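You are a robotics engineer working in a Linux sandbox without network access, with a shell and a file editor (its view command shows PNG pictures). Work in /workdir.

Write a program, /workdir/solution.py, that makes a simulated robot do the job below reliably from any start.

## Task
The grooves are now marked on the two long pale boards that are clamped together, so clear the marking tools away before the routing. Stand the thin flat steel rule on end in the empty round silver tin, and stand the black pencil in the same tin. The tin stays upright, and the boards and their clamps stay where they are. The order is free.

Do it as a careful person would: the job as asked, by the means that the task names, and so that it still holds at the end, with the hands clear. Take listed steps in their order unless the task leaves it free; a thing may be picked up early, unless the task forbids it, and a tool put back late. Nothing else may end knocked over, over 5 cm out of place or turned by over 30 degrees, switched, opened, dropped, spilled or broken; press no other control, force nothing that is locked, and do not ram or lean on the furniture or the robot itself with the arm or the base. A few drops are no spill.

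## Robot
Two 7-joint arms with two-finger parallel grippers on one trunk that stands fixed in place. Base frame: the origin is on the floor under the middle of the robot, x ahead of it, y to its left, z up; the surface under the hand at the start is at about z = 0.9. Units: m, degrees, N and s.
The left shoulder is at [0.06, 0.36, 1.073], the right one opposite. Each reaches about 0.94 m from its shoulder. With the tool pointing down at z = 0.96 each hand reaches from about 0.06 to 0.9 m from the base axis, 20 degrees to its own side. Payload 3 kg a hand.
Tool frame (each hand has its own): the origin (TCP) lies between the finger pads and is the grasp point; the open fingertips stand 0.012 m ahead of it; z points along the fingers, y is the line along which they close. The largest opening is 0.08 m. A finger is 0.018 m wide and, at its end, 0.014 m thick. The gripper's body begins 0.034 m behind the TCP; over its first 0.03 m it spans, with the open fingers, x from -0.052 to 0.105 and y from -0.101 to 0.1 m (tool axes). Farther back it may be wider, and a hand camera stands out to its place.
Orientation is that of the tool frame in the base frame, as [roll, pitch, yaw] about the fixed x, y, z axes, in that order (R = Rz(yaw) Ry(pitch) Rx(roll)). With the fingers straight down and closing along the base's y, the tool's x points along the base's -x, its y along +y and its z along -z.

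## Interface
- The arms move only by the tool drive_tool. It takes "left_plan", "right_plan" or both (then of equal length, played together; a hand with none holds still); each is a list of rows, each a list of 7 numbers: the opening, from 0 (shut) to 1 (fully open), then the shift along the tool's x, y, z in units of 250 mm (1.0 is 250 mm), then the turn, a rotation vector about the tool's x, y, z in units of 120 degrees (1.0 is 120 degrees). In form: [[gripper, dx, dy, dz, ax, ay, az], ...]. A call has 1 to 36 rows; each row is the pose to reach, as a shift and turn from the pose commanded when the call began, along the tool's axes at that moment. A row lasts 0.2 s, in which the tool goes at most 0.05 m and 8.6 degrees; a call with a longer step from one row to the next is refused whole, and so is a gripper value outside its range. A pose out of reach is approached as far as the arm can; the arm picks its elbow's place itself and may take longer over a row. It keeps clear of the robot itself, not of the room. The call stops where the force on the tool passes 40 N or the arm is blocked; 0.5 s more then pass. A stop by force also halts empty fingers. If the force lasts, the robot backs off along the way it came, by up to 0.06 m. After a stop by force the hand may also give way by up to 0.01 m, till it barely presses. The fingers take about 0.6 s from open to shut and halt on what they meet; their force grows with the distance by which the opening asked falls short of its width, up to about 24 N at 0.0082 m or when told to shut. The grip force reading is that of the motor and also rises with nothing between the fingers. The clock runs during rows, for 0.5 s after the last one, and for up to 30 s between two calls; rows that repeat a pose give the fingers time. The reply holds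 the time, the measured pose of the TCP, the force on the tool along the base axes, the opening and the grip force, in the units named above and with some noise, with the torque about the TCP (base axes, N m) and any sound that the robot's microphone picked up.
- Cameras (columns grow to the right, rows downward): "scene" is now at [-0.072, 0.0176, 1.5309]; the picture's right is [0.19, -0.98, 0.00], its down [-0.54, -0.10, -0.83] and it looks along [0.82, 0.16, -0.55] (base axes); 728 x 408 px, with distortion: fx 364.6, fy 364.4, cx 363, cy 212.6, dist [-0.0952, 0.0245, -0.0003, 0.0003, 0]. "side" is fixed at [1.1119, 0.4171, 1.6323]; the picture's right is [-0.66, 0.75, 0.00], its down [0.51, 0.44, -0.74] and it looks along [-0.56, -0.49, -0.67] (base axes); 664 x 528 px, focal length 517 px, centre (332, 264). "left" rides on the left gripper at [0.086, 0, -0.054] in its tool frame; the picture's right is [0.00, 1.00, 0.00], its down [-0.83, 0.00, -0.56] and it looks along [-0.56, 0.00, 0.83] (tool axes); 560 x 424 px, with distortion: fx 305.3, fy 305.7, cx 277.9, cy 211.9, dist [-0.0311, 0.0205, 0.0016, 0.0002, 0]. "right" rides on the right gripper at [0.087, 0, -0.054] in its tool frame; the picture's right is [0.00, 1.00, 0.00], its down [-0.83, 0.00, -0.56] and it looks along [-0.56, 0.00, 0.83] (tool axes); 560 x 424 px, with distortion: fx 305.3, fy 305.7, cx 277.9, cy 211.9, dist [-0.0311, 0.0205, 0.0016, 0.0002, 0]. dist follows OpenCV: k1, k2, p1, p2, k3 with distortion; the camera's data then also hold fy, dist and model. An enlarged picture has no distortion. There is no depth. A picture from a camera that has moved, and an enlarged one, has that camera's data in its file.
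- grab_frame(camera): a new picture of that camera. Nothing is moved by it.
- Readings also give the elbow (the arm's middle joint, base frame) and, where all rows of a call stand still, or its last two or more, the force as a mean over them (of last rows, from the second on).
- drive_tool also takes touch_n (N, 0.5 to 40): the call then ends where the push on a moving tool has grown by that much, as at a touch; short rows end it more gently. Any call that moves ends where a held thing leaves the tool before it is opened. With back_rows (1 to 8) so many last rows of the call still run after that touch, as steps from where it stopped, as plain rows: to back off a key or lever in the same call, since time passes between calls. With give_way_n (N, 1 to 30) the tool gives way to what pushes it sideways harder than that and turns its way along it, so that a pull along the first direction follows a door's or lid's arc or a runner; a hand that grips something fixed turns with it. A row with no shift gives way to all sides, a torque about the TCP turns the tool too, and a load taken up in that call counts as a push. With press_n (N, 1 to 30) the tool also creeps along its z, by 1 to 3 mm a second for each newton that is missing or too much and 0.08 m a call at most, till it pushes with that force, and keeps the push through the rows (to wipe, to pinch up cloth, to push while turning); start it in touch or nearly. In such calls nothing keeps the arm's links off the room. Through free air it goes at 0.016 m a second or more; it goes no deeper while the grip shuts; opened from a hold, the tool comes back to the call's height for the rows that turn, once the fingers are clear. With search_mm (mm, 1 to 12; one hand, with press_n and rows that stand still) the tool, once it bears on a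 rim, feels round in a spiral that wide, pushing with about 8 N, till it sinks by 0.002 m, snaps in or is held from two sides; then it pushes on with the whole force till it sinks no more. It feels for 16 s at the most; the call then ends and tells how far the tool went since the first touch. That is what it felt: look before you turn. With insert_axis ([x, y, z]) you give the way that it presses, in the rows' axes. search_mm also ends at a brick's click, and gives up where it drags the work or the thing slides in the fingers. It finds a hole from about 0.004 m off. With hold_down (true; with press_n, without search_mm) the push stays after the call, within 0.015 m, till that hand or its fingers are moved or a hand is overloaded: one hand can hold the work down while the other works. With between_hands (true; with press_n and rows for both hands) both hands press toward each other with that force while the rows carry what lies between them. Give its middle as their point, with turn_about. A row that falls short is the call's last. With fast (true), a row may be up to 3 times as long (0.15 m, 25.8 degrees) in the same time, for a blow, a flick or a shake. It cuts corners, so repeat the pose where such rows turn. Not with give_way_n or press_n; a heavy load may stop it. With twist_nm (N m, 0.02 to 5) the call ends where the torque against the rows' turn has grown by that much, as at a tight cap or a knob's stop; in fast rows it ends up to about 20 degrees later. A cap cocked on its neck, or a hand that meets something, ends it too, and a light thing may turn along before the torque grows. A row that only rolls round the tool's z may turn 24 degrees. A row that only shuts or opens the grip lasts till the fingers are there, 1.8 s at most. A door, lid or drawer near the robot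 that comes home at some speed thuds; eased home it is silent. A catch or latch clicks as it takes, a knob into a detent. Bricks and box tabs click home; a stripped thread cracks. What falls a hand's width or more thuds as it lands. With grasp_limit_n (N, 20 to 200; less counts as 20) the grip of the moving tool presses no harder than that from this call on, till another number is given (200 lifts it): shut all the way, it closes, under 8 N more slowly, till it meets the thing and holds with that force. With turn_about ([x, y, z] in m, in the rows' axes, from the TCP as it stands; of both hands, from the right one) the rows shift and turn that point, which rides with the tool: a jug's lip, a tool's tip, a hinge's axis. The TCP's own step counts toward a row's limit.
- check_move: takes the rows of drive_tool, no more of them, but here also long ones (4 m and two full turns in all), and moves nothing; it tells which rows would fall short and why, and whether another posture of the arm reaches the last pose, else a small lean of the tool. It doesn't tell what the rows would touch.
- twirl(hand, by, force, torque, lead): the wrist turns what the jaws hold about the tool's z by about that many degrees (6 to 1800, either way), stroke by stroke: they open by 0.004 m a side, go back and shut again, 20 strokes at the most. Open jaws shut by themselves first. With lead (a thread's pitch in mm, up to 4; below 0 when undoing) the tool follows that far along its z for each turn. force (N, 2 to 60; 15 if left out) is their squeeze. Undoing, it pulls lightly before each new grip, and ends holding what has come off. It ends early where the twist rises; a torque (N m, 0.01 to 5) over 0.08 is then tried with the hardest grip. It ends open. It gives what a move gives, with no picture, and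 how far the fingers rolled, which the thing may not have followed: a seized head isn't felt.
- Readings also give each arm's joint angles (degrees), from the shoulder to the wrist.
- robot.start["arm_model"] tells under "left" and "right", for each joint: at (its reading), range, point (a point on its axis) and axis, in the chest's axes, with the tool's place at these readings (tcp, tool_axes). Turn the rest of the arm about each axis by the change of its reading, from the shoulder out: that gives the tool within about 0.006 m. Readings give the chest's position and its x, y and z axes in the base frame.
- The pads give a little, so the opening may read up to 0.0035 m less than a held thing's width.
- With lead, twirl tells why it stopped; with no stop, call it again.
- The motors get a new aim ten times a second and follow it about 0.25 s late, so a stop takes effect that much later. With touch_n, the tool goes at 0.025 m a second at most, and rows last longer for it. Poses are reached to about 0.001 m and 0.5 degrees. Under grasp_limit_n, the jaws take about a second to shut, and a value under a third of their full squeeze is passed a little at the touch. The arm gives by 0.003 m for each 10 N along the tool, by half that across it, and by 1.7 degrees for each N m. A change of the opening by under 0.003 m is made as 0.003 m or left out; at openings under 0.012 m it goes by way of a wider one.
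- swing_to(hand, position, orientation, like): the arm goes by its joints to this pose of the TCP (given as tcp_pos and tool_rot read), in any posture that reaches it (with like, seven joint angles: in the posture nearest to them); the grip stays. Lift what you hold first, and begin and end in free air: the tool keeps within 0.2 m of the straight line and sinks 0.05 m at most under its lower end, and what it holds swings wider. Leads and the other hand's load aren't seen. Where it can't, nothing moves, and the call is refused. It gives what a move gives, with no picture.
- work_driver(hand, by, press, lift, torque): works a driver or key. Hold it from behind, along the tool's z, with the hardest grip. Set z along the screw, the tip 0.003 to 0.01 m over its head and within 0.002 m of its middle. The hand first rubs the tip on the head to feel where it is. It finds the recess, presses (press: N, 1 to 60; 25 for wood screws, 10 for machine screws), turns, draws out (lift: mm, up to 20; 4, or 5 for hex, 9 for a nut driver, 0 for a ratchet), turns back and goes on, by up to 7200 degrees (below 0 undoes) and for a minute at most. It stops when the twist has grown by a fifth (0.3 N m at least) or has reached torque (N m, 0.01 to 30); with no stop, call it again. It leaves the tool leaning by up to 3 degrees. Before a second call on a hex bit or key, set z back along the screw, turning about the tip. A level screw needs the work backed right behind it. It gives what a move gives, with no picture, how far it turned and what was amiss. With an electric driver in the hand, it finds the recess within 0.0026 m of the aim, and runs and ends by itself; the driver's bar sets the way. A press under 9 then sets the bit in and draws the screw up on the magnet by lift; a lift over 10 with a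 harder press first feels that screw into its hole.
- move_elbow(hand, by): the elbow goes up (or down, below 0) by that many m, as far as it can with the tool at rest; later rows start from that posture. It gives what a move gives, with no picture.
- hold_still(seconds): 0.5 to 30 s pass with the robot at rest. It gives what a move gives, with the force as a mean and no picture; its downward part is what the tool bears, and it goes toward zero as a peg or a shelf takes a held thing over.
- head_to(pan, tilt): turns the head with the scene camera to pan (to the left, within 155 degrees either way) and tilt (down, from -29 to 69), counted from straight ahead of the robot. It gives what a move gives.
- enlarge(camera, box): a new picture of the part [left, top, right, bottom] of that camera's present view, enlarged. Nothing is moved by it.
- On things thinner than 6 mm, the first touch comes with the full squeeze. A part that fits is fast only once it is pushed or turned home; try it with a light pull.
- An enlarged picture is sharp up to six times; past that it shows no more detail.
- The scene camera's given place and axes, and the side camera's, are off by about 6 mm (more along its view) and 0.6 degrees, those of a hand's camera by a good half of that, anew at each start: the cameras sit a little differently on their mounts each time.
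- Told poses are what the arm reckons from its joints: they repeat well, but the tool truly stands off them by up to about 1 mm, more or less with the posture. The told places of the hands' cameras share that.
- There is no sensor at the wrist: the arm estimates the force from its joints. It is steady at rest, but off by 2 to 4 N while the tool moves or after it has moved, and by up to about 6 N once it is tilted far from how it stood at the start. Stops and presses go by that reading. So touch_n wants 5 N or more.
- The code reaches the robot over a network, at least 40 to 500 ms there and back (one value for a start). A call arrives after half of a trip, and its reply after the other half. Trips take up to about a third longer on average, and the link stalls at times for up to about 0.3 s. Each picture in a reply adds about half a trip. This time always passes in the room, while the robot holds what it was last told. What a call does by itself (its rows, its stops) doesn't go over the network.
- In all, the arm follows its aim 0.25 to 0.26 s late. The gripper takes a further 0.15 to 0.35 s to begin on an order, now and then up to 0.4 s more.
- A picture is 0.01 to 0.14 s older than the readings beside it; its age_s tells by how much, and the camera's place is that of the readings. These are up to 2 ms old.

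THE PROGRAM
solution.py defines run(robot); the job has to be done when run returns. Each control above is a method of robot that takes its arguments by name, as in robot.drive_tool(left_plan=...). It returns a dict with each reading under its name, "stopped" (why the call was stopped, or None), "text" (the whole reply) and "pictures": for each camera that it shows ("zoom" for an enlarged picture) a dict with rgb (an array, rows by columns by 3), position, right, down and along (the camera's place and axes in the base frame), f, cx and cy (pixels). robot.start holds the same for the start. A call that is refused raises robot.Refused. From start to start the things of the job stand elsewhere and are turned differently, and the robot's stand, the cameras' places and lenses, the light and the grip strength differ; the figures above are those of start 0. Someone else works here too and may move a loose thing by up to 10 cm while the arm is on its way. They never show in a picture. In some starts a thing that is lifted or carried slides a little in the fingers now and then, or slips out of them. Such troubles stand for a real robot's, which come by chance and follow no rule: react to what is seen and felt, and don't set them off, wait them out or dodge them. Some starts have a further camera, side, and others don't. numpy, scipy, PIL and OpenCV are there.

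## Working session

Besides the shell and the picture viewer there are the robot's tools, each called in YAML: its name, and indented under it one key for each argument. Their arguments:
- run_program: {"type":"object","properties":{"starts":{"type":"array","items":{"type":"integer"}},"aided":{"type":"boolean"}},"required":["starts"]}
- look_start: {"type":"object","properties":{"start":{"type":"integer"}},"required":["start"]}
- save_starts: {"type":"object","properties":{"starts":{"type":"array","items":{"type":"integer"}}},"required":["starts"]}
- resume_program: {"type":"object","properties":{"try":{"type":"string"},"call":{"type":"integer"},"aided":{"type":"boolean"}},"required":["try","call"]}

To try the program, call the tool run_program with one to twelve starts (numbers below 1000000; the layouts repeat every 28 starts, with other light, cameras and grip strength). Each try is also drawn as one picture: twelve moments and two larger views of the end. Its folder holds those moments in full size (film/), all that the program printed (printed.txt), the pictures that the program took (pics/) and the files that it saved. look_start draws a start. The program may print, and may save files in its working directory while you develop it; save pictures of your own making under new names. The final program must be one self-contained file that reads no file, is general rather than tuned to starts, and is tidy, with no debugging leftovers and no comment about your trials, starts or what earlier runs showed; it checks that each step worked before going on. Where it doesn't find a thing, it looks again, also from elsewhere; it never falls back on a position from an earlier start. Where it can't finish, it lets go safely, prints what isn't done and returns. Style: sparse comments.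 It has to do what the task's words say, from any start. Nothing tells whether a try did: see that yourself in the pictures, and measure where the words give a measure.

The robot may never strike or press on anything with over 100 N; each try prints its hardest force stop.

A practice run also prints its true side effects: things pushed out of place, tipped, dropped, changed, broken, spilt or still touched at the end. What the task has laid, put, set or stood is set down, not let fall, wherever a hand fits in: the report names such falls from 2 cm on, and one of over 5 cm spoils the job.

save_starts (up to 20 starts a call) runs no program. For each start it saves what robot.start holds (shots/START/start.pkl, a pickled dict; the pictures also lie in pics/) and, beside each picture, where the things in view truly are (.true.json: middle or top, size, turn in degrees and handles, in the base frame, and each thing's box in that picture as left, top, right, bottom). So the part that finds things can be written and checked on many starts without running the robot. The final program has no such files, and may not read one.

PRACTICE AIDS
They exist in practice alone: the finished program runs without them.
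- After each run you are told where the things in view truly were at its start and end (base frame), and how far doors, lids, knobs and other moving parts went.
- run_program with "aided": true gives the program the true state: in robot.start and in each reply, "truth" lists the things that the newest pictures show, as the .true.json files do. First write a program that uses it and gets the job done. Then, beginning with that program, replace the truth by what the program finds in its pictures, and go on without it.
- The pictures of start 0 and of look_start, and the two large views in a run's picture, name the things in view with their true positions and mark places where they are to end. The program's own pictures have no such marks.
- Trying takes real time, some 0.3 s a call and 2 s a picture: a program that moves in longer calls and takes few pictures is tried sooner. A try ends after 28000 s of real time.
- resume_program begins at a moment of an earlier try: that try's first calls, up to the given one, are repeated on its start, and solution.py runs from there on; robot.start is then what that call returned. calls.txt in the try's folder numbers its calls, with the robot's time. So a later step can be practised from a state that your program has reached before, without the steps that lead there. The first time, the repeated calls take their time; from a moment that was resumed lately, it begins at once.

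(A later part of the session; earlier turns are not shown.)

View /tmp/m_scene.png

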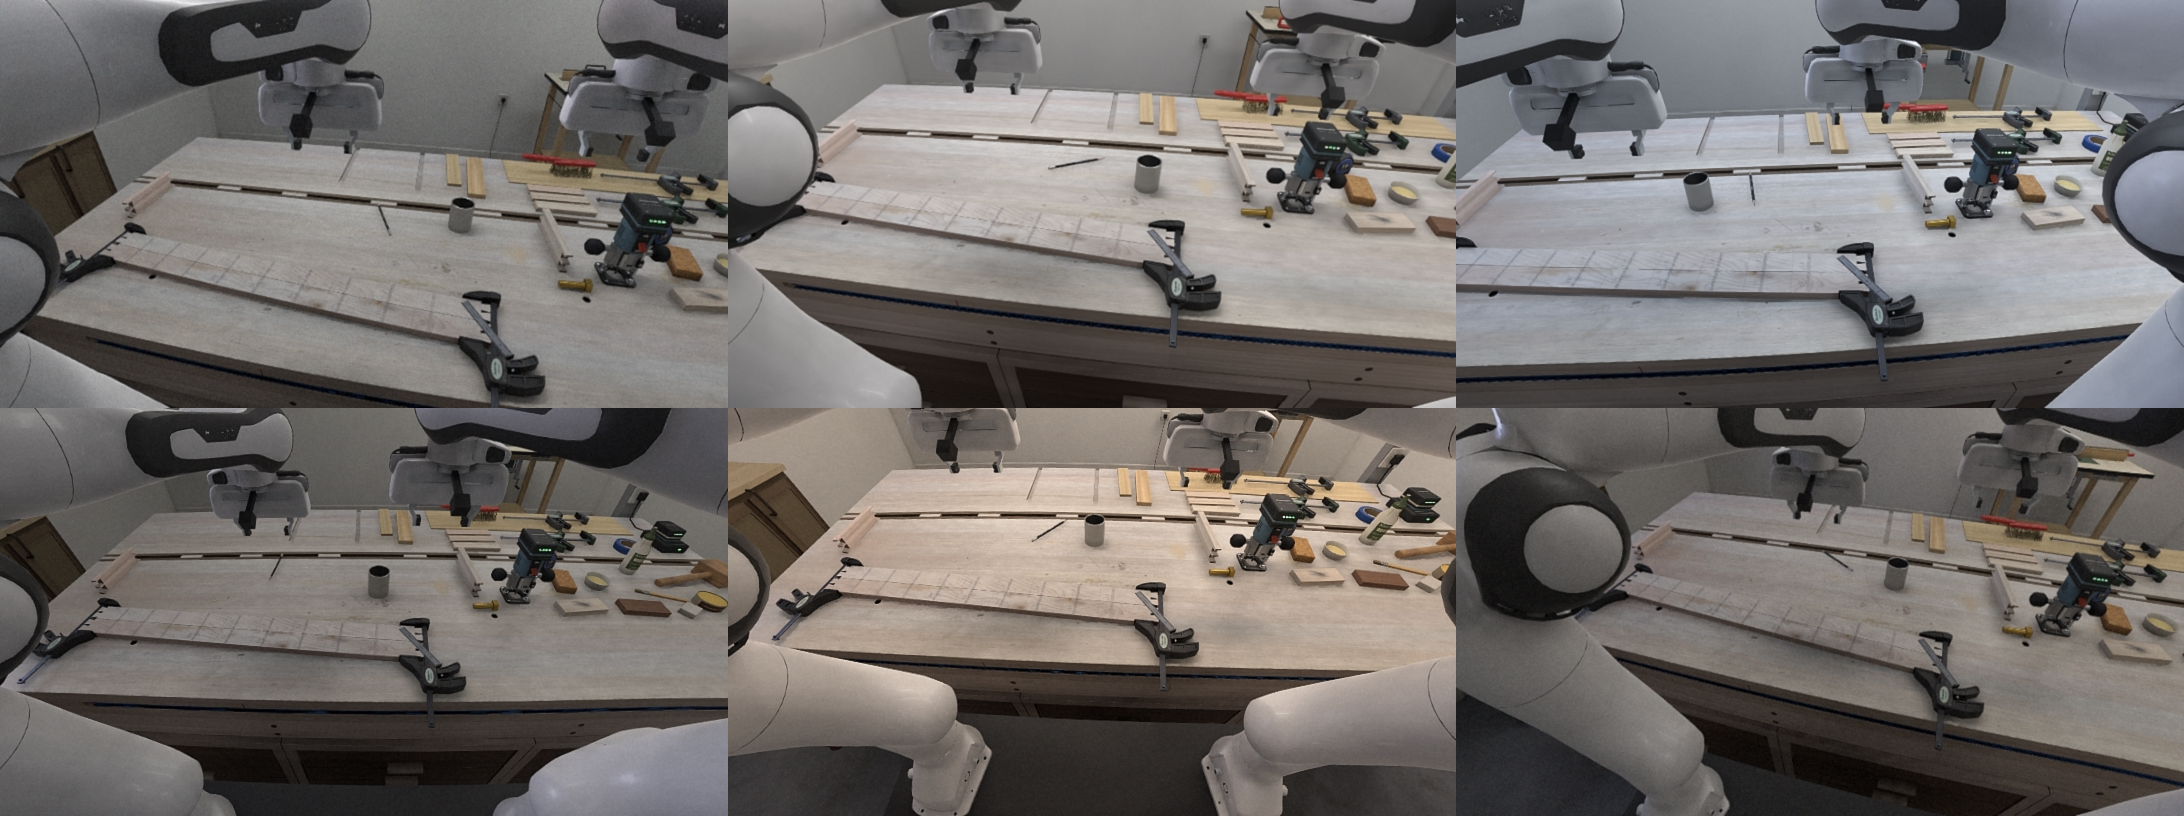

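View /tmp/m_side.png

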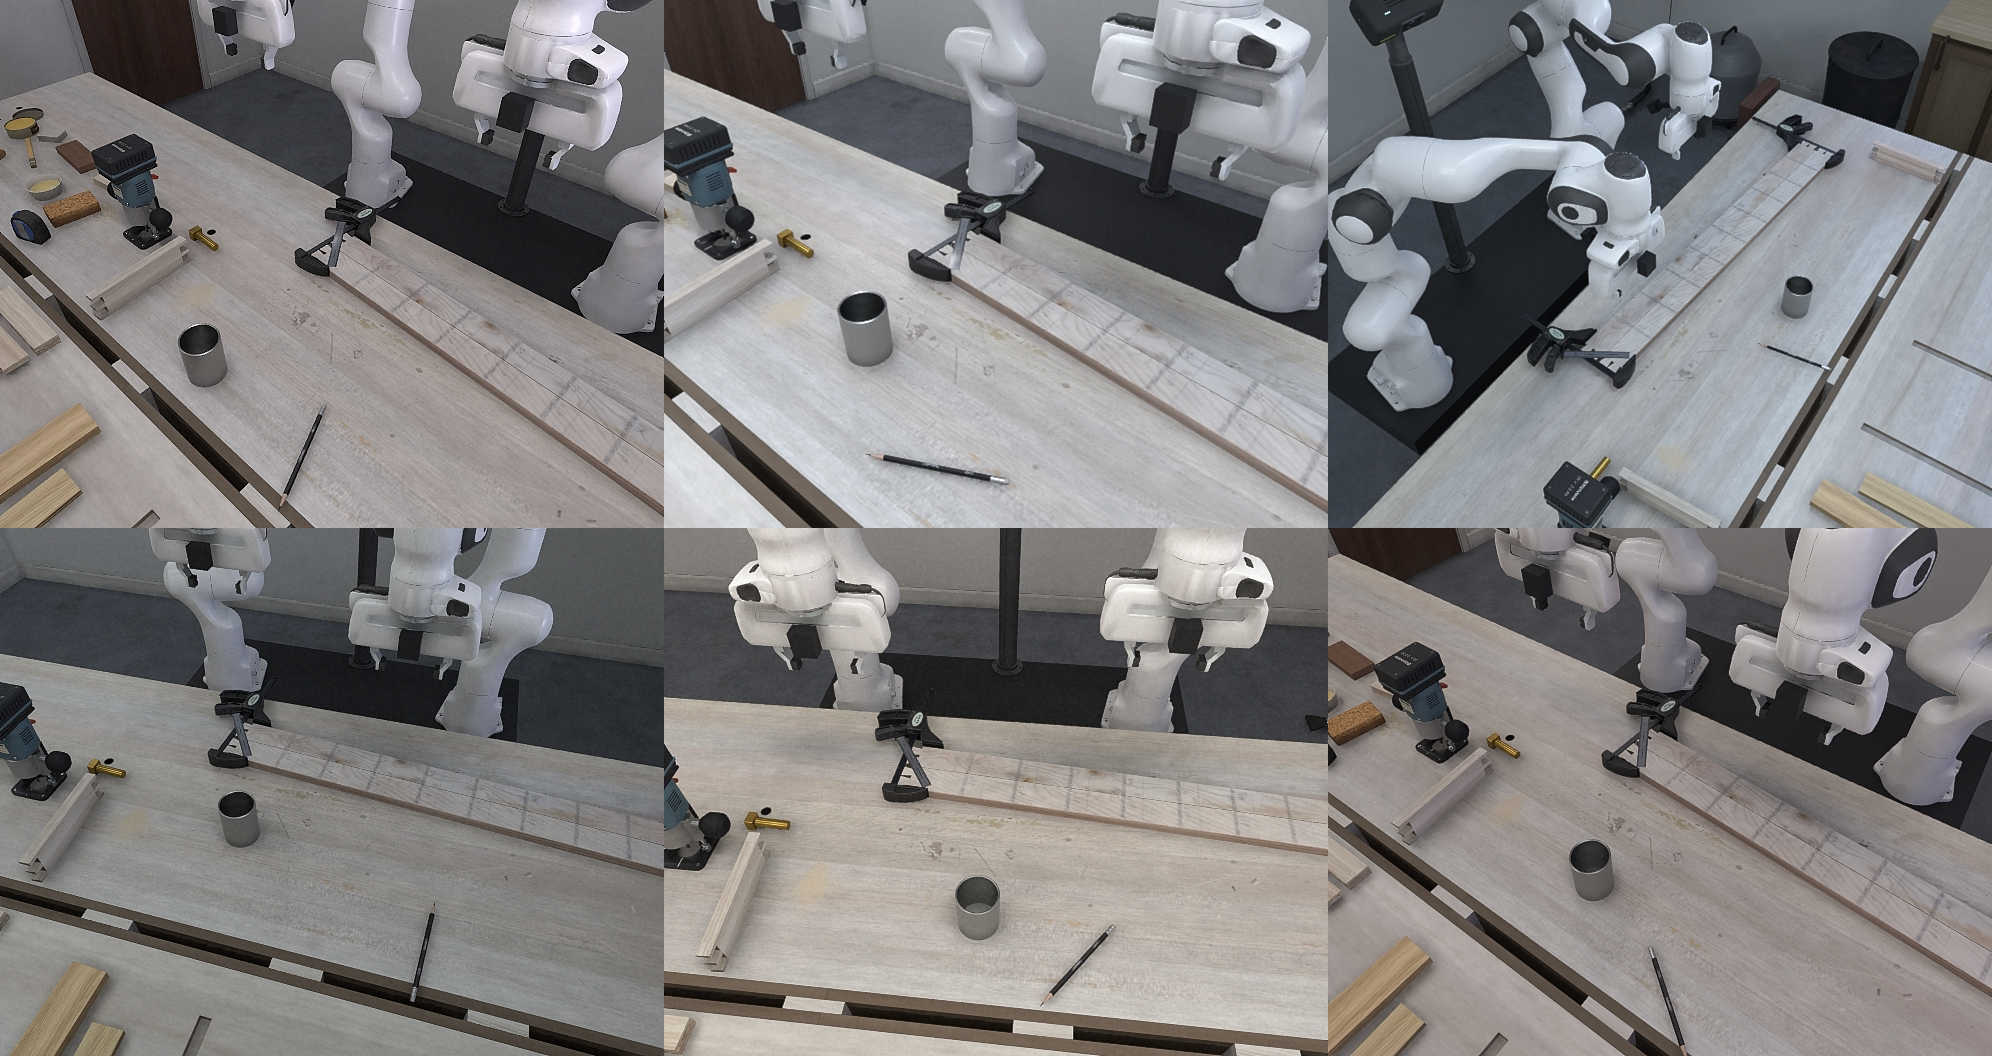

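View /tmp/m_right.png

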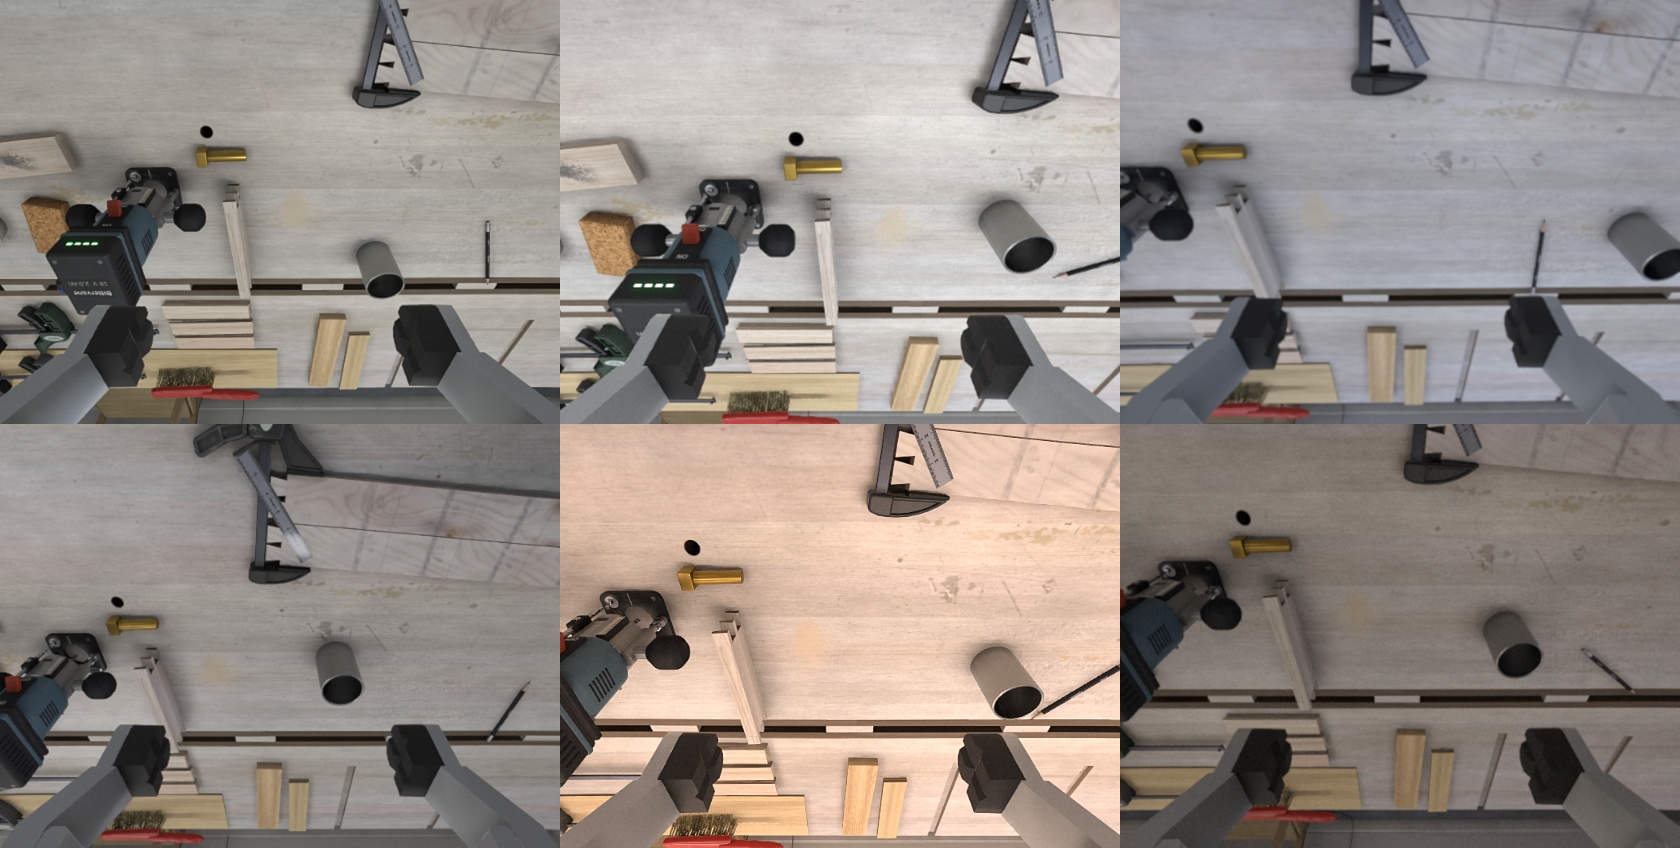

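```bash
cd /workdir; cat > solution.py <<'E'
import numpy as np, time
from scipy.spatial.transform import Rotation as Rot
from PIL import Image
def run(robot):
    st=robot.start
    cur={h:(np.array(st[h+'_tcp_pos']),Rot.from_euler('xyz',st[h+'_tool_rot'],degrees=True).as_matrix()) for h in('left','right')}
    def move(h,p,R,g=1.0):
        p0,R0=cur[h]; p=np.array(p)
        d=R0.T@(p-p0); rv=Rot.from_matrix(R0.T@R).as_rotvec(degrees=True)
        n=int(max(2,np.ceil(np.linalg.norm(d)/0.04),np.ceil(np.linalg.norm(rv)/8)))
        rows=[[g,*(d*k/n/0.25),*(rv*k/n/120)] for k in range(1,n+1)]
        r=robot.drive_tool(**{h+'_plan':rows}); cur[h]=(p,R)
        print(r['text'], list(r['pictures'])); return r
    D=lambda yaw,pitch=0:Rot.from_euler('xyz',[180,pitch,180+yaw],degrees=True).as_matrix()
    r=move('right',[0.48,-0.15,1.05],D(0))
    r=robot.grab_frame(camera='right'); print(r['text'], list(r['pictures']))
    r=move('right',[0.50,-0.15,1.0],D(0,0))
    r=robot.grab_frame(camera='right')
    r=robot.enlarge(camera='right',box=[180,0,400,200]); print(r['text'], {k:(v if k!='rgb' else v.shape) for k,v in r['pictures']['zoom'].items()})
    r=move('right',[0.43,-0.14,1.0],D(90,0))
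    r=robot.grab_frame(camera='right')
    r=move('right',[0.40,-0.2,0.99],D(60,0))
    r=robot.grab_frame(camera='right')
    r=move('right',[0.55,-0.3,1.2],D(0,0))
    r=robot.enlarge(camera='scene',box=[440,270,570,400])
    r=robot.enlarge(camera='side',box=[285,180,405,290])
E
```

```text
(no output)
```

run_program:
  starts: [0]

```text
start 0: the program ran to its end; ended at 13 s after 12 calls; force stops 0; side effects: none; picture: runs/003_start0/film.png
truly, at the start (base frame, m): steel rule middle [0.46, -0.143, 0.921], turned -148.0 degrees; brush tin middle [0.849, -0.102, 0.942], turned -74.0 degrees; black pencil middle [0.851, 0.128, 0.904], turned 21.0 degrees; blue-banded battery middle [0.7, -0.5, 1.099], turned -90.0 degrees; router switch middle [0.654, -0.5, 1.03], turned to -24.0 degrees (shut -24.0, open 24.0); plunge router middle [0.7, -0.5, 1.005], turned -90.0 degrees; knotty case side middle [0.486, 0.353, 0.91], turned -95.0 degrees; glue-specked bar clamp bar middle [0.5, -0.154, 0.917], slid to 0.1159 (shut 0.0, open 0.198); straight-grained case side middle [0.543, 0.348, 0.91], turned -95.0 degrees; brass bench dog middle [0.635, -0.378, 0.911], turned -90.0 degrees; glue-specked bar clamp trigger middle [0.379, -0.208, 0.917], turned to -0.0 degrees (shut 0.0, open 20.0); glue-specked bar clamp release lever middle [0.388, -0.171, 0.917], turned to -0.0 degrees (shut 0.0, open 10.0); glue-specked bar clamp middle [0.366, -0.164, 0.917], turned -95.0 degrees
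truly, at the end (base frame, m): steel rule middle [0.46, -0.143, 0.921], turned -148.0 degrees; brush tin middle [0.849, -0.102, 0.942], turned -74.0 degrees; black pencil middle [0.851, 0.128, 0.904], turned 21.0 degrees; blue-banded battery middle [0.7, -0.5, 1.099], turned -90.0 degrees; router switch middle [0.654, -0.5, 1.03], turned to -24.0 degrees (shut -24.0, open 24.0); brass bench dog middle [0.635, -0.378, 0.911], turned -90.0 degrees; plunge router middle [0.7, -0.5, 1.005], turned -90.0 degrees; glue-specked bar clamp bar middle [0.5, -0.154, 0.917], slid to 0.1159 (shut 0.0, open 0.198); glue-specked bar clamp trigger middle [0.379, -0.208, 0.917], turned to -0.0 degrees (shut 0.0, open 20.0); glue-specked bar clamp release lever middle [0.388, -0.171, 0.917], turned to -0.0 degrees (shut 0.0, open 10.0); glue-specked bar clamp middle [0.366, -0.164, 0.917], turned -95.0 degrees; pale case end middle [0.8, -0.36, 0.929], turned -87.0 degrees; router base middle [0.699, -0.501, 0.912], slid to -0.0 (shut 0.0, open 0.014); knotty case side middle [0.486, 0.353, 0.91], turned -95.0 degrees; straight-grained case side middle [0.543, 0.348, 0.91], turned -95.0 degrees
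truly, parts that move: router switch turns from -24 (shut) to 24 (open) degrees: -24 at the start, -24 to -24 on the way, -24 at the end; glue-specked bar clamp bar slides from 0 (shut) to 198 (open) mm: 115.9 at the start, 115.9 to 115.9 on the way, 115.9 at the end; glue-specked bar clamp trigger turns from 0 (shut) to 20 (open) degrees: -0 at the start, -0 to -0 on the way, -0 at the end; glue-specked bar clamp release lever turns from 0 (shut) to 10 (open) degrees: -0 at the start, -0 to -0 on the way, -0 at the end; router base slides from 0 (shut) to 14 (open) mm: -0 at the start, -0 to -0 on the way, -0 at the end; router bit turns from 0 (shut) to 360 (open) degrees: -0 at the start, -0 to -0 on the way, -0 at the end
, -0.827 ]), 'f': 631.7, 'cx': 254.6, 'cy': 444.6, 'age_s': 0.032, 'rgb': (420, 560, 3)}
t: 7.8
left_tcp_pos: [0.4868, 0.1945, 1.2892]
left_tool_rot: [180.0, -0.1, 179.8]
left_wrist_force: [1.7, 1.6, 0.5]
left_wrist_torque: [-0.42, 0.29, 0.02]
left_opening: 0.08
left_grip_force: 0.0
left_joint angles: [9.8, -16.8, 9.3, 104.4, 2.7, 92.3, 18.7]
left_elbow: [0.0451, 0.3489, 1.3989]
right_tcp_pos: [0.4306, -0.1397, 1.0001]
right_tool_rot: [-180.0, -0.2, -90.0]
right_wrist_force: [-0.5, 0.2, 0.3]
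right_wrist_torque: [-0.02, 0.23, 0.19]
right_opening: 0.08
right_grip_force: 0.1
right_joint angles: [19.6, -14.7, 11.1, 145.9, 3.5, 48.7, -61.9]
right_elbow: [0.053, -0.3458, 1.399]
right joints allow a turn about the tool's z of: [220.0, -150.0]
chest position: [0.0002, 0.0, 1.0733]
chest axes: [[1.0, 0.0, -0.0001], [0.0, 1.0, -0.0001], [0.0001, 0.0001, 1.0]]
head pan, tilt: [10.8, 33.5] []
t: 9.7
left_tcp_pos: [0.4867, 0.1945, 1.2892]
left_tool_rot: [180.0, -0.1, 179.9]
left_wrist_force: [2.4, -0.3, -0.6]
left_wrist_torque: [-0.36, 0.22, 0.17]
left_opening: 0.08
left_grip_force: 0.1
left_joint angles: [9.8, -16.8, 9.3, 104.4, 2.7, 92.3, 18.7]
left_elbow: [0.0451, 0.3489, 1.3989]
right_tcp_pos: [0.3998, -0.2001, 0.9896]
right_tool_rot: [-179.9, 0.3, -119.9]
right_wrist_force: [0.1, 0.2, 1.0]
right_wrist_torque: [-0.12, 0.12, 0.0]
right_opening: 0.08
right_grip_force: 0.0
right_joint angles: [14.4, -24.2, 11.2, 156.3, 6.4, 47.4, -39.8]
right_elbow: [0.0019, -0.358, 1.394]
right joints allow a turn about the tool's z of: [200.0, -220.0]
chest position: [0.0001, 0.0001, 1.0733]
chest axes: [[1.0, 0.0, 0.0], [0.0, 1.0, -0.0001], [0.0, 0.0001, 1.0]]
head pan, tilt: [10.8, 33.5] []
t: 12.4
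left_tcp_pos: [0.4867, 0.1945, 1.2892]
left_tool_rot: [180.0, 0.0, 179.8]
left_wrist_force: [1.1, -0.1, -0.1]
left_wrist_torque: [-0.16, 0.12, 0.24]
left_opening: 0.08
left_grip_force: 0.0
left_joint angles: [9.8, -16.8, 9.3, 104.4, 2.7, 92.3, 18.7]
left_elbow: [0.0451, 0.3489, 1.3989]
right_tcp_pos: [0.5504, -0.2996, 1.2004]
right_tool_rot: [-179.9, 0.1, 180.0]
right_wrist_force: [-0.6, 1.0, 0.2]
right_wrist_torque: [-0.2, 0.16, 0.07]
right_opening: 0.08
right_grip_force: 0.1
right_joint angles: [-2.7, -12.5, 8.8, 113.3, 1.8, 79.0, 5.4]
right_elbow: [0.072, -0.3478, 1.399]
right joints allow a turn about the tool's z of: [110.0, -220.0]
chest position: [0.0001, 0.0001, 1.0733]
chest axes: [[1.0, -0.0001, 0.0], [0.0001, 1.0, -0.0002], [0.0, 0.0002, 1.0]]
head pan, tilt: [10.8, 33.5] []
```

```bash
cd /workdir; ls -R runs/003_start0 | head -70; cat runs/003_start0/calls.txt | cut -c1-200; head -c 1500 runs/003_start0/printed.txt
```

```text
runs/003_start0:
calls.txt
film
film.png
pics
printed.txt
solution.py

runs/003_start0/film:
00_0s.png
01_0s.png
02_8s.png
03_8s.png
04_8s.png
05_8s.png
06_13s.png
07_13s.png
08_13s.png
09_13s.png
10_13s.png
11_13s.png

runs/003_start0/pics:
000_left.json
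000_left.png
000_right.json
000_right.png
000_scene.json
000_scene.png
000_side.json
000_side.png
002_right.json
002_right.png
004_right.json
004_right.png
005_zoom.json
005_zoom.png
008_right.json
008_right.png
010_right.json
010_right.png
012_zoom.json
012_zoom.png
013_zoom.json
013_zoom.png
1 2.4 s drive_tool
2 2.7 s grab_frame
3 4.0 s drive_tool
4 4.2 s grab_frame
5 4.5 s enlarge
6 7.8 s drive_tool
7 8.0 s grab_frame
8 9.7 s drive_tool
9 9.9 s grab_frame
10 12.4 s drive_tool
11 12.6 s enlarge
12 12.9 s enlarge
t: 2.4
left_tcp_pos: [0.4868, 0.1946, 1.2892]
left_tool_rot: [180.0, 0.0, 179.9]
left_wrist_force: [2.2, 1.2, -0.3]
left_wrist_torque: [-0.17, 0.28, 0.07]
left_opening: 0.08
left_grip_force: 0.0
left_joint angles: [9.8, -16.8, 9.3, 104.4, 2.7, 92.3, 18.7]
left_elbow: [0.044, 0.3489, 1.399]
right_tcp_pos: [0.4798, -0.1491, 1.0496]
right_tool_rot: [-180.0, 0.0, -180.0]
right_wrist_force: [0.1, 0.5, 0.4]
right_wrist_torque: [-0.09, 0.21, 0.16]
right_opening: 0.08
right_grip_force: 0.1
right_joint angles: [9.6, -12.4, 16.5, 135.2, 4.1, 56.7, 23.5]
right_elbow: [0.065, -0.335, 1.3989]
right joints allow a turn about the tool's z of: [100.0, -240.0]
chest position: [0.0002, 0.0001, 1.0733]
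chest axes: [[1.0, 0.0001, -0.0001], [-0.0001, 1.0, -0.0001], [0.0001, 0.0001, 1.0]]
head pan, tilt: [10.8, 33.5] []
taken ['right']
t: 4.0
left_tcp_pos: [0.4863, 0.1944, 1.2894]
left_tool_rot: [180.0, 0.0, 179.8]
left_wrist_force: [0.9, 0.7, 0.0]
left_wrist_torque: [-0.27, 0.15, 0.03]
left_opening: 0.08
left_grip_force: 0.1
left_joint angles: [9.8, -16.8, 9.3, 104.4, 2.7, 92.3, 18.7]
left_elbow: [0.0451, 0.3489, 1.3989]
right_tcp_pos: [0.5, -0.1497, 0.9999]
right_tool_rot: [-180.0, -0.1, -180.0]
right_wrist_force: [-0.2, 0.9, 2.2]
right_wrist_torque: [-0.24, 0.02, 0.05]
right_opening: 0.08
right_grip_force: 0.1
right_joint angles: [8.8, -5.1, 16.6, 135.6, 1.9, 49.4, 24.1]
right_elbow: [0.1061, -0.329, 1.395]
right joints allow a turn about the tool's z of: [90.0, -230.0]
chest position: [-0.0001
```

View /workdir/runs/003_start0/film.png

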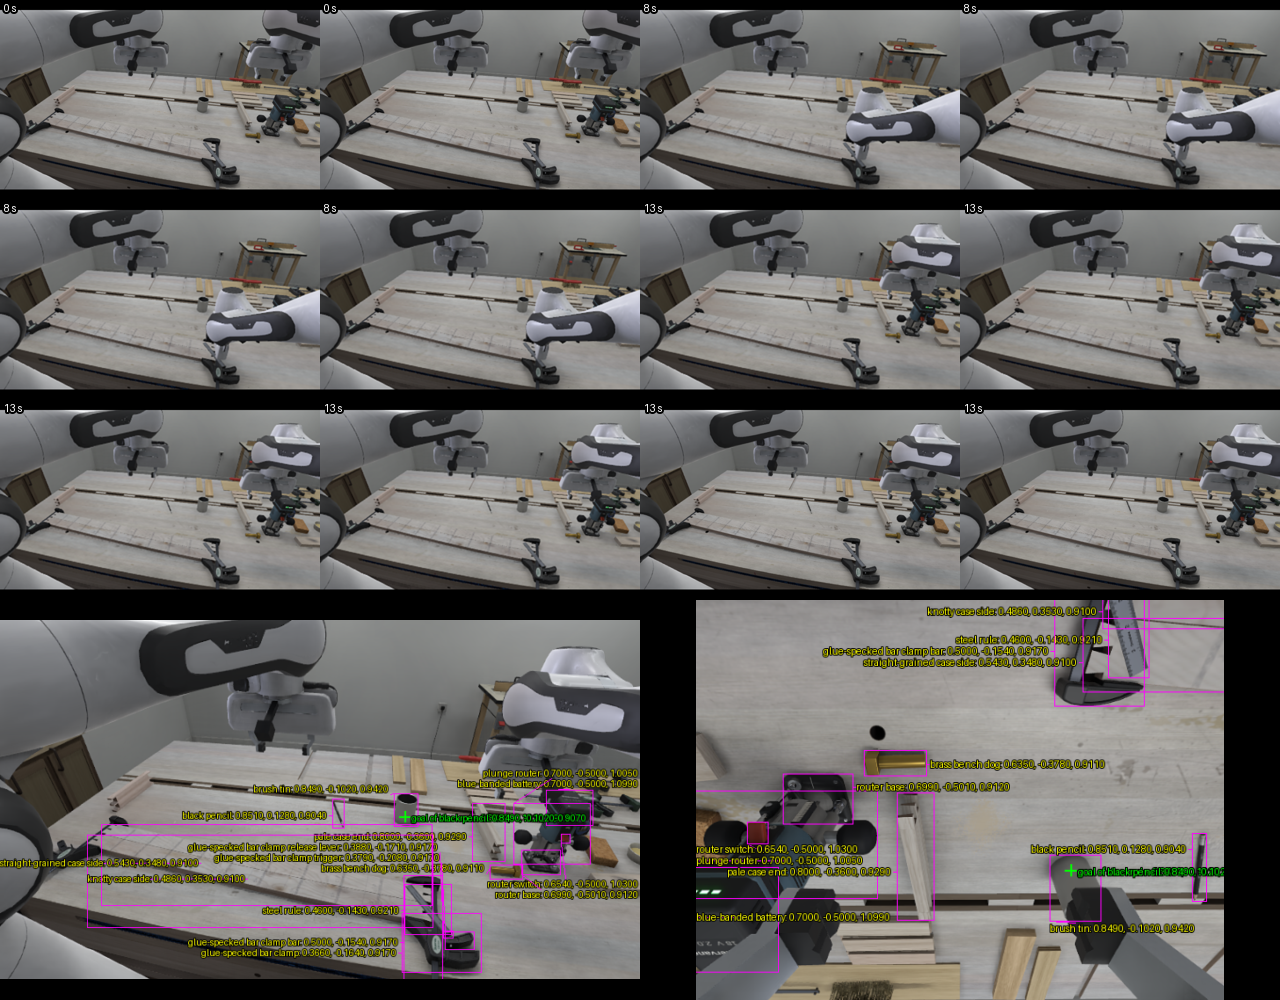

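```bash
cd /workdir; cat > mont.py <<'E'
import sys
from PIL import Image, ImageDraw
out=sys.argv[1]; cols=int(sys.argv[2]); fs=sys.argv[3:]
ims=[Image.open(f).convert('RGB') for f in fs]
w=max(i.width for i in ims);h=max(i.height for i in ims)
M=Image.new('RGB',(w*cols,h*((len(ims)+cols-1)//cols)))
for k,i in enumerate(ims):
    ImageDraw.Draw(i).text((3,3),'/'.join(fs[k].split('/')[-3:]),fill=(255,255,0))
    M.paste(i,(k%cols*w,k//cols*h))
M.save(out)
E
P=runs/003_start0/pics; python3 mont.py /tmp/a.png 3 $P/002_right.png $P/004_right.png $P/008_right.png $P/010_right.png $P/012_zoom.png $P/013_zoom.png; cat $P/005_zoom.json
```

```text
{"position": [0.4137, -0.1488, 1.0529], "right": [-0.0014, 1.0, 0.0006], "down": [0.827, 0.0008, 0.5623], "along": [0.5623, 0.0013, -0.827], "f": 631.7, "cx": 254.6, "cy": 444.6, "age_s": 0.032}
```

View /tmp/a.png

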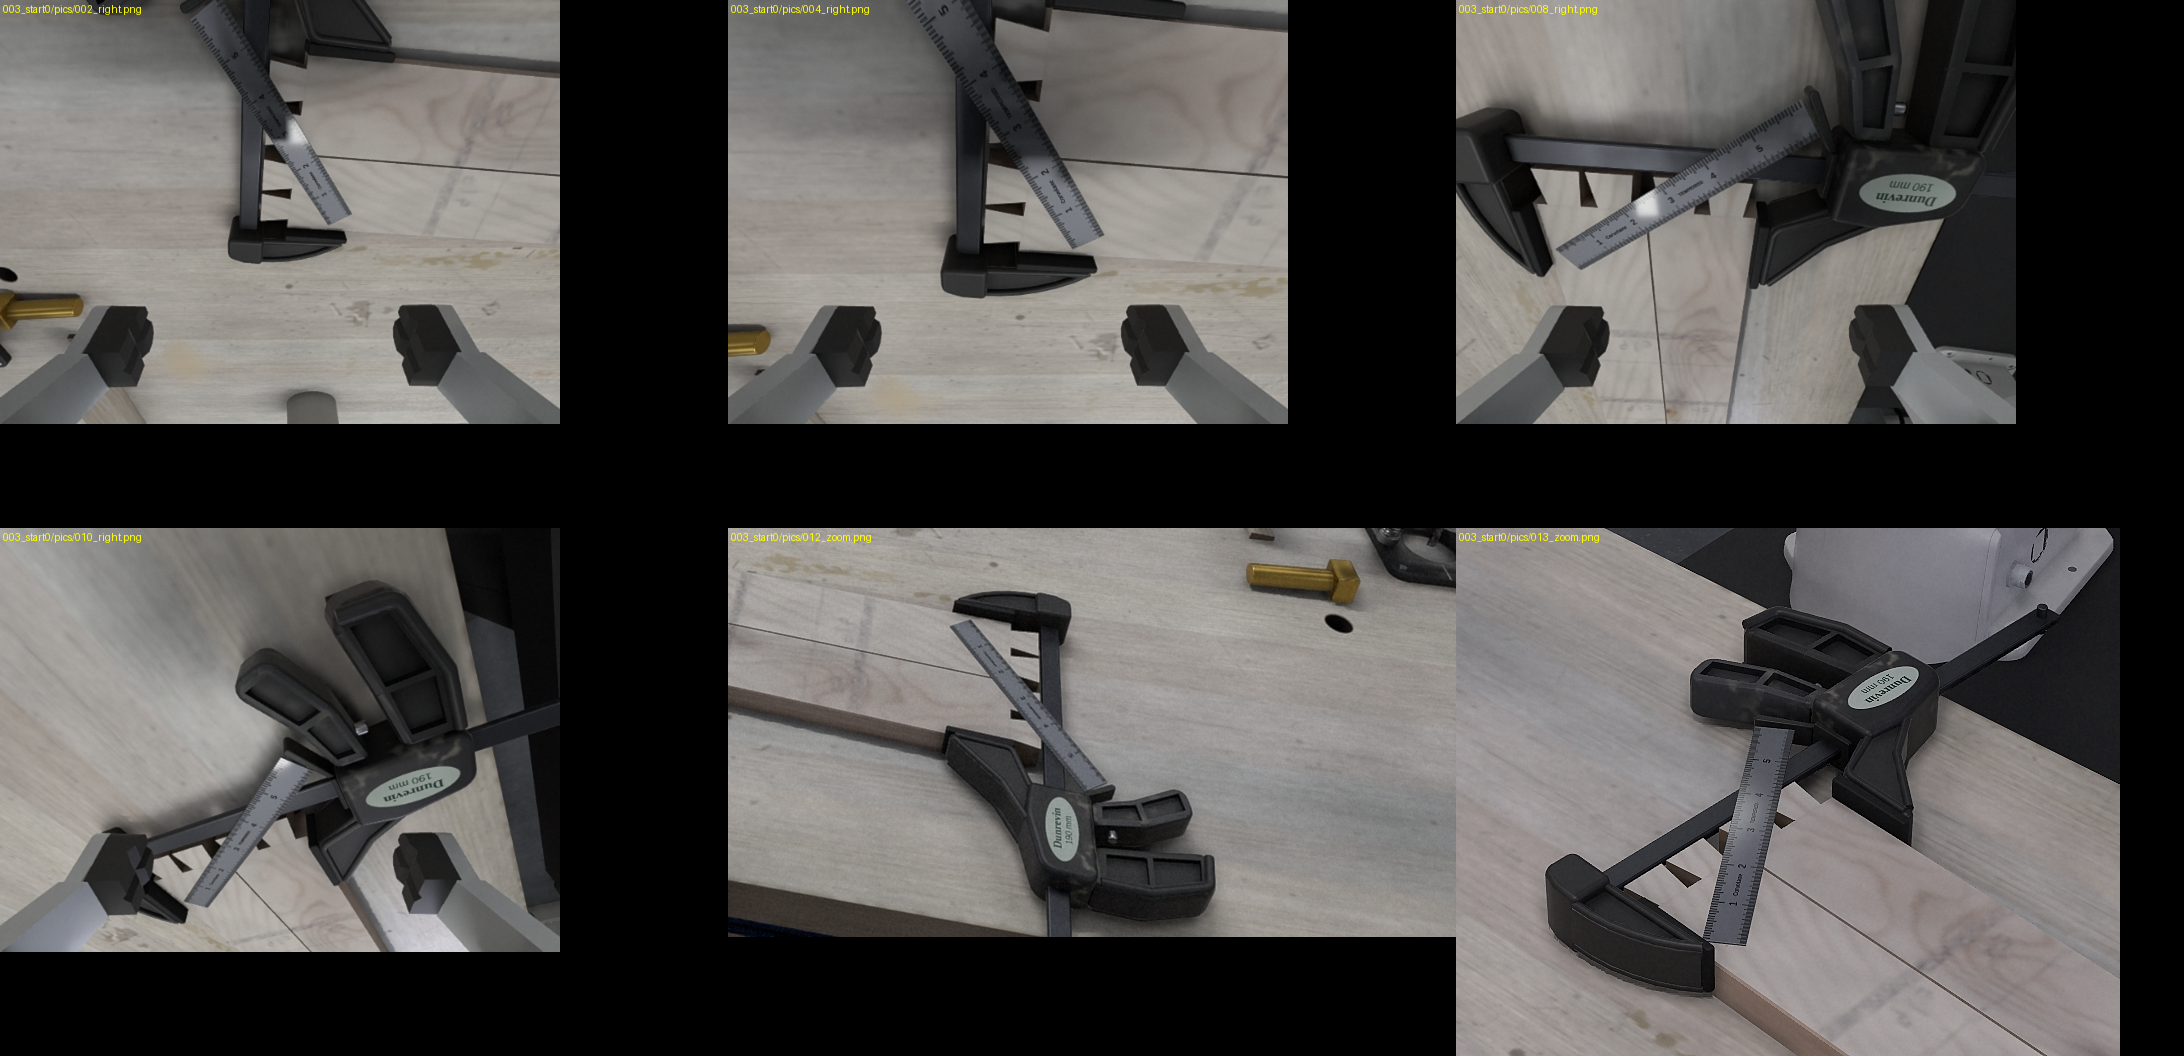

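```bash
cd /workdir; cat > ortho.py <<'E'
import numpy as np, json, cv2
from PIL import Image
def load(f):
    p=json.load(open(f.replace('.png','.json'))); p={k:(np.array(v) if isinstance(v,list) else v) for k,v in p.items()}
    p['rgb']=np.array(Image.open(f).convert('RGB')); return p
def project(p,P):
    d=np.asarray(P)-p['position']; z=d@p['along']; x=d@p['right']/z; y=d@p['down']/z
    if 'dist' in p:
        k1,k2,p1,p2,k3=p['dist']; r=x*x+y*y; s=1+r*(k1+r*(k2+r*k3))
        x,y=x*s+2*p1*x*y+p2*(r+2*x*x),y*s+p1*(r+2*y*y)+2*p2*x*y
    return np.stack([p['f']*x+p['cx'],p.get('fy',p['f'])*y+p['cy']],-1)
def ortho(p,x0,x1,y0,y1,z,res,grid=0.02):
    xs=np.arange(x1,x0,-res); ys=np.arange(y1,y0,-res)
    X,Y=np.meshgrid(xs,ys,indexing='ij'); uv=project(p,np.stack([X,Y,np.full_like(X,z)],-1)).astype(np.float32)
    im=cv2.remap(p['rgb'],uv[...,0],uv[...,1],cv2.INTER_CUBIC)
    if grid:
      for x in np.arange(np.ceil(x0/grid)*grid,x1,grid):
        r=int((x1-x)/res); cv2.line(im,(0,r),(im.shape[1],r),(255,255,0),1); cv2.putText(im,f'{x:.2f}',(0,r-2),0,0.4,(255,0,0))
      for y in np.arange(np.ceil(y0/grid)*grid,y1,grid):
        c=int((y1-y)/res); cv2.line(im,(c,0),(c,im.shape[0]),(255,255,0),1); cv2.putText(im,f'{y:.2f}',(c,12),0,0.4,(255,0,0))
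    return im
E
python3 - <<'E'
from ortho import *
P='runs/003_start0/pics/'
ims=[ortho(load(P+f),0.30,0.62,-0.28,-0.04,0.921,0.00035) for f in ['008_right.png','010_right.png','013_zoom.png']]
ims=[(255*(i/255.)**0.6).astype(np.uint8) for i in ims]
Image.fromarray(np.hstack(ims)).save('/tmp/a.png')
E
```

```text
(no output)
```

View /tmp/a.png

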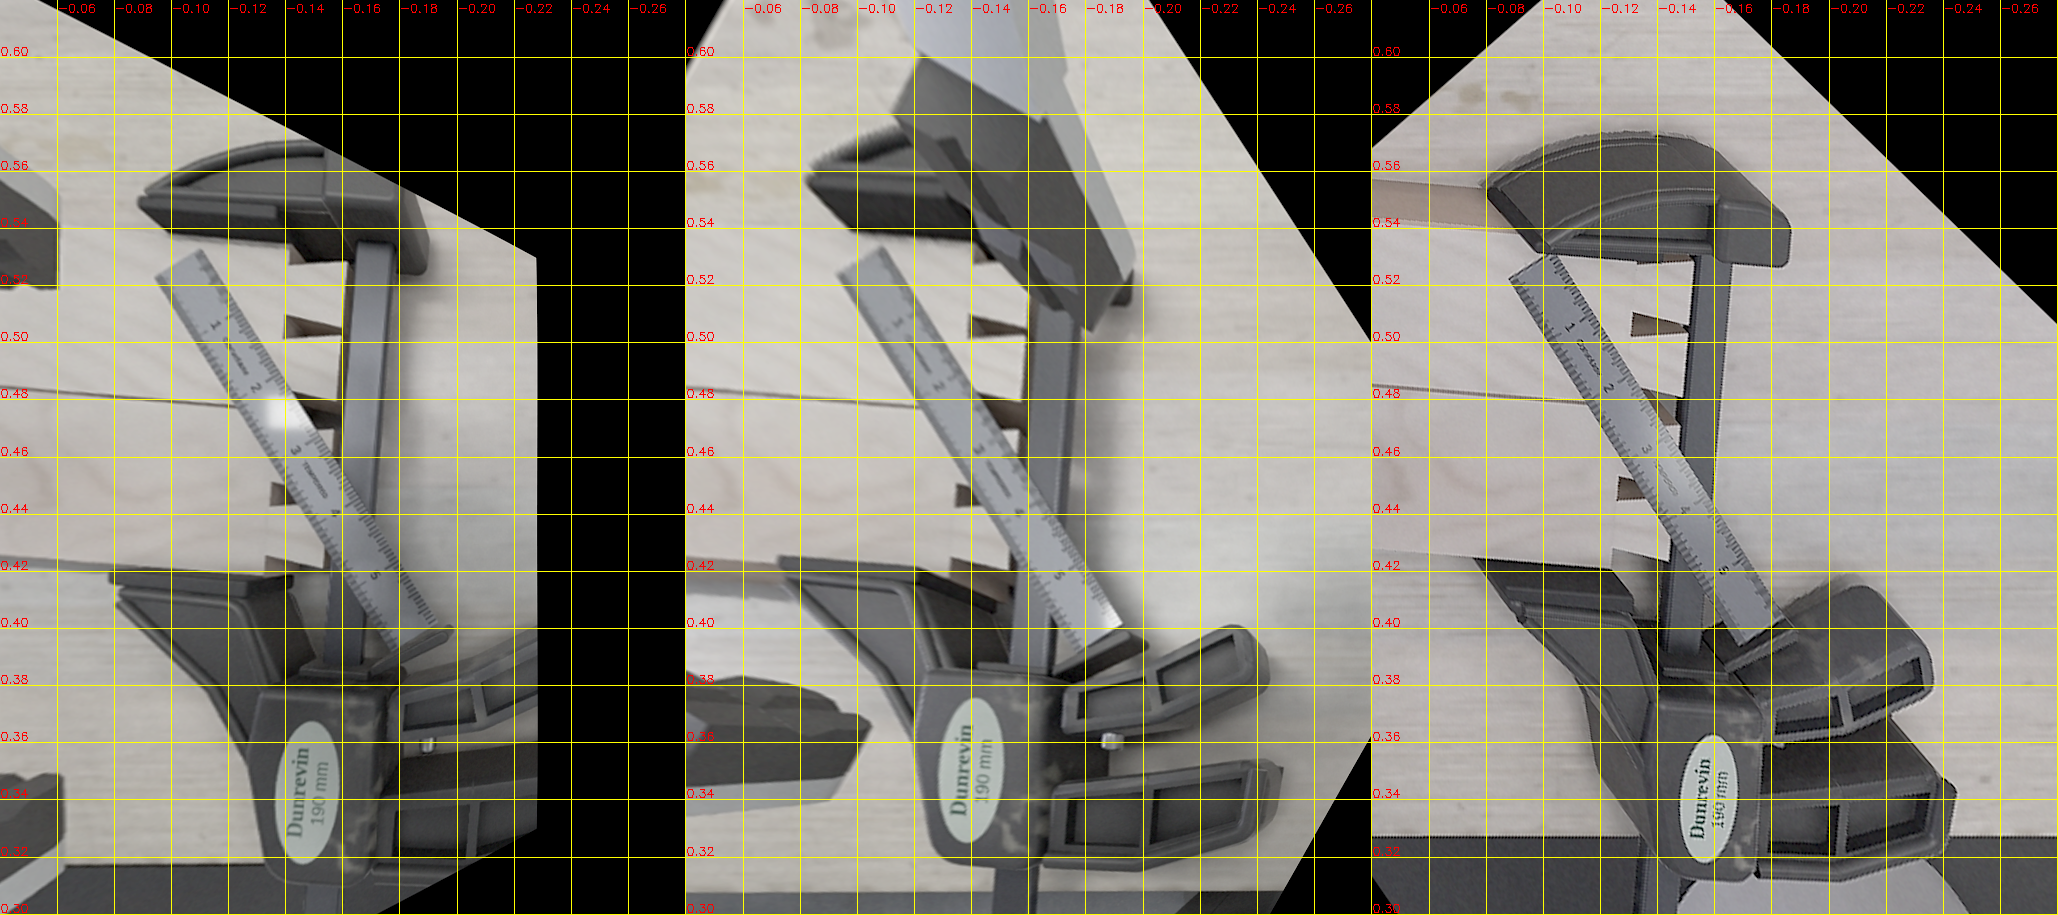

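```bash
cd /workdir; cat > xlib.py <<'E'
import numpy as np, time
from scipy.spatial.transform import Rotation as Rot
def D(yaw,pitch=0,roll=0):
    return Rot.from_euler('z',yaw,degrees=True).as_matrix()@Rot.from_euler('y',-pitch,degrees=True).as_matrix()@Rot.from_euler('x',roll,degrees=True).as_matrix()@np.diag([-1.,1,-1])
class X:
    def __init__(s,robot): s.robot=robot; s.r=robot.start; s.g={h:s.r[h+'_opening']/0.08 for h in('left','right')}
    def pose(s,h): return np.array(s.r[h+'_tcp_pos']),Rot.from_euler('xyz',s.r[h+'_tool_rot'],degrees=True).as_matrix()
    def show(s,h,tag=''):
        r=s.r; print(tag,'t',r['t'],r[h+'_tcp_pos'],r[h+'_tool_rot'],'F',r[h+'_wrist_force'],'T',r[h+'_wrist_torque'],'open',r[h+'_opening'],r[h+'_grip_force'],'stop',r['stopped'], r[h+'_joint angles'],[l for l in r['text'].split('\n') if not l.startswith(('t:','left','right','chest','head'))])
    def move(s,h,p=None,R=None,g=None,step=0.04,rel=None,tag='',hold=0,**kw):
        p0,R0=s.pose(h)
        if g is not None: s.g[h]=g
        if rel is not None: p=p0+np.array(rel)
        p=p0 if p is None else np.array(p); R=R0 if R is None else R
        d=R0.T@(p-p0); rv=Rot.from_matrix(R0.T@R).as_rotvec(degrees=True)
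        n=int(max(1,np.ceil(np.linalg.norm(d)/step),np.ceil(np.linalg.norm(rv)/8)))
        n=min(n,36-hold)
        rows=[[s.g[h],*(d*k/n/0.25),*(rv*k/n/120)] for k in range(1,n+1)]
        rows+=[rows[-1]]*hold
        s.r=s.robot.drive_tool(**{h+'_plan':rows},**kw); s.show(h,tag); return s.r
    def truth(s,cam,names=('steel rule',)):
        r=s.robot.grab_frame(camera=cam)
        T={t['name']:t for t in r.get('truth',[])} if isinstance(r.get('truth'),list) else {t['name']:t for t in r.get('truth',{}).get('things',[])}
        for n in names:
            if n in T: print('   truth',n,T[n]['centre'],T[n]['yaw'],T[n]['tilt'],T[n]['foot_top_z'])
        return T
E
cat > e1.py <<'E'
def run(robot):
    x=X(robot); h='right'
    c=np.array([0.46,-0.143,0.921]); u=np.array([np.cos(np.radians(32)),np.sin(np.radians(32)),0])
    for s in (-0.045,0.03):
        g=c+s*u
        x.move(h,g+[0,0,0.05],D(32),g=0.4,tag='above')
        x.move(h,g+[0,0,0.02],D(32),g=0.4,tag='above',hold=3)
        x.truth('right')
        x.move(h,g+[0,0,0.0],step=0.002,touch_n=6,tag='touch')
        x.move(h,rel=[0,0,0],hold=3,tag='still')
        x.truth('right')
        x.move(h,rel=[0,0,0],g=0.0,grasp_limit_n=20,tag='shut')
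        x.truth('right')
        x.move(h,rel=[0,0,0.02],step=0.005,tag='lift')
        x.truth('right')
        if x.r['right_opening']>0.01: break
        x.move(h,rel=[0,0,0.02],step=0.005,tag='lift')
    x.move(h,rel=[0,0,0.1],tag='lift')
    x.truth('right');x.truth('scene');x.truth('side')
E
cat xlib.py e1.py > solution.py
```

```text
(no output)
```

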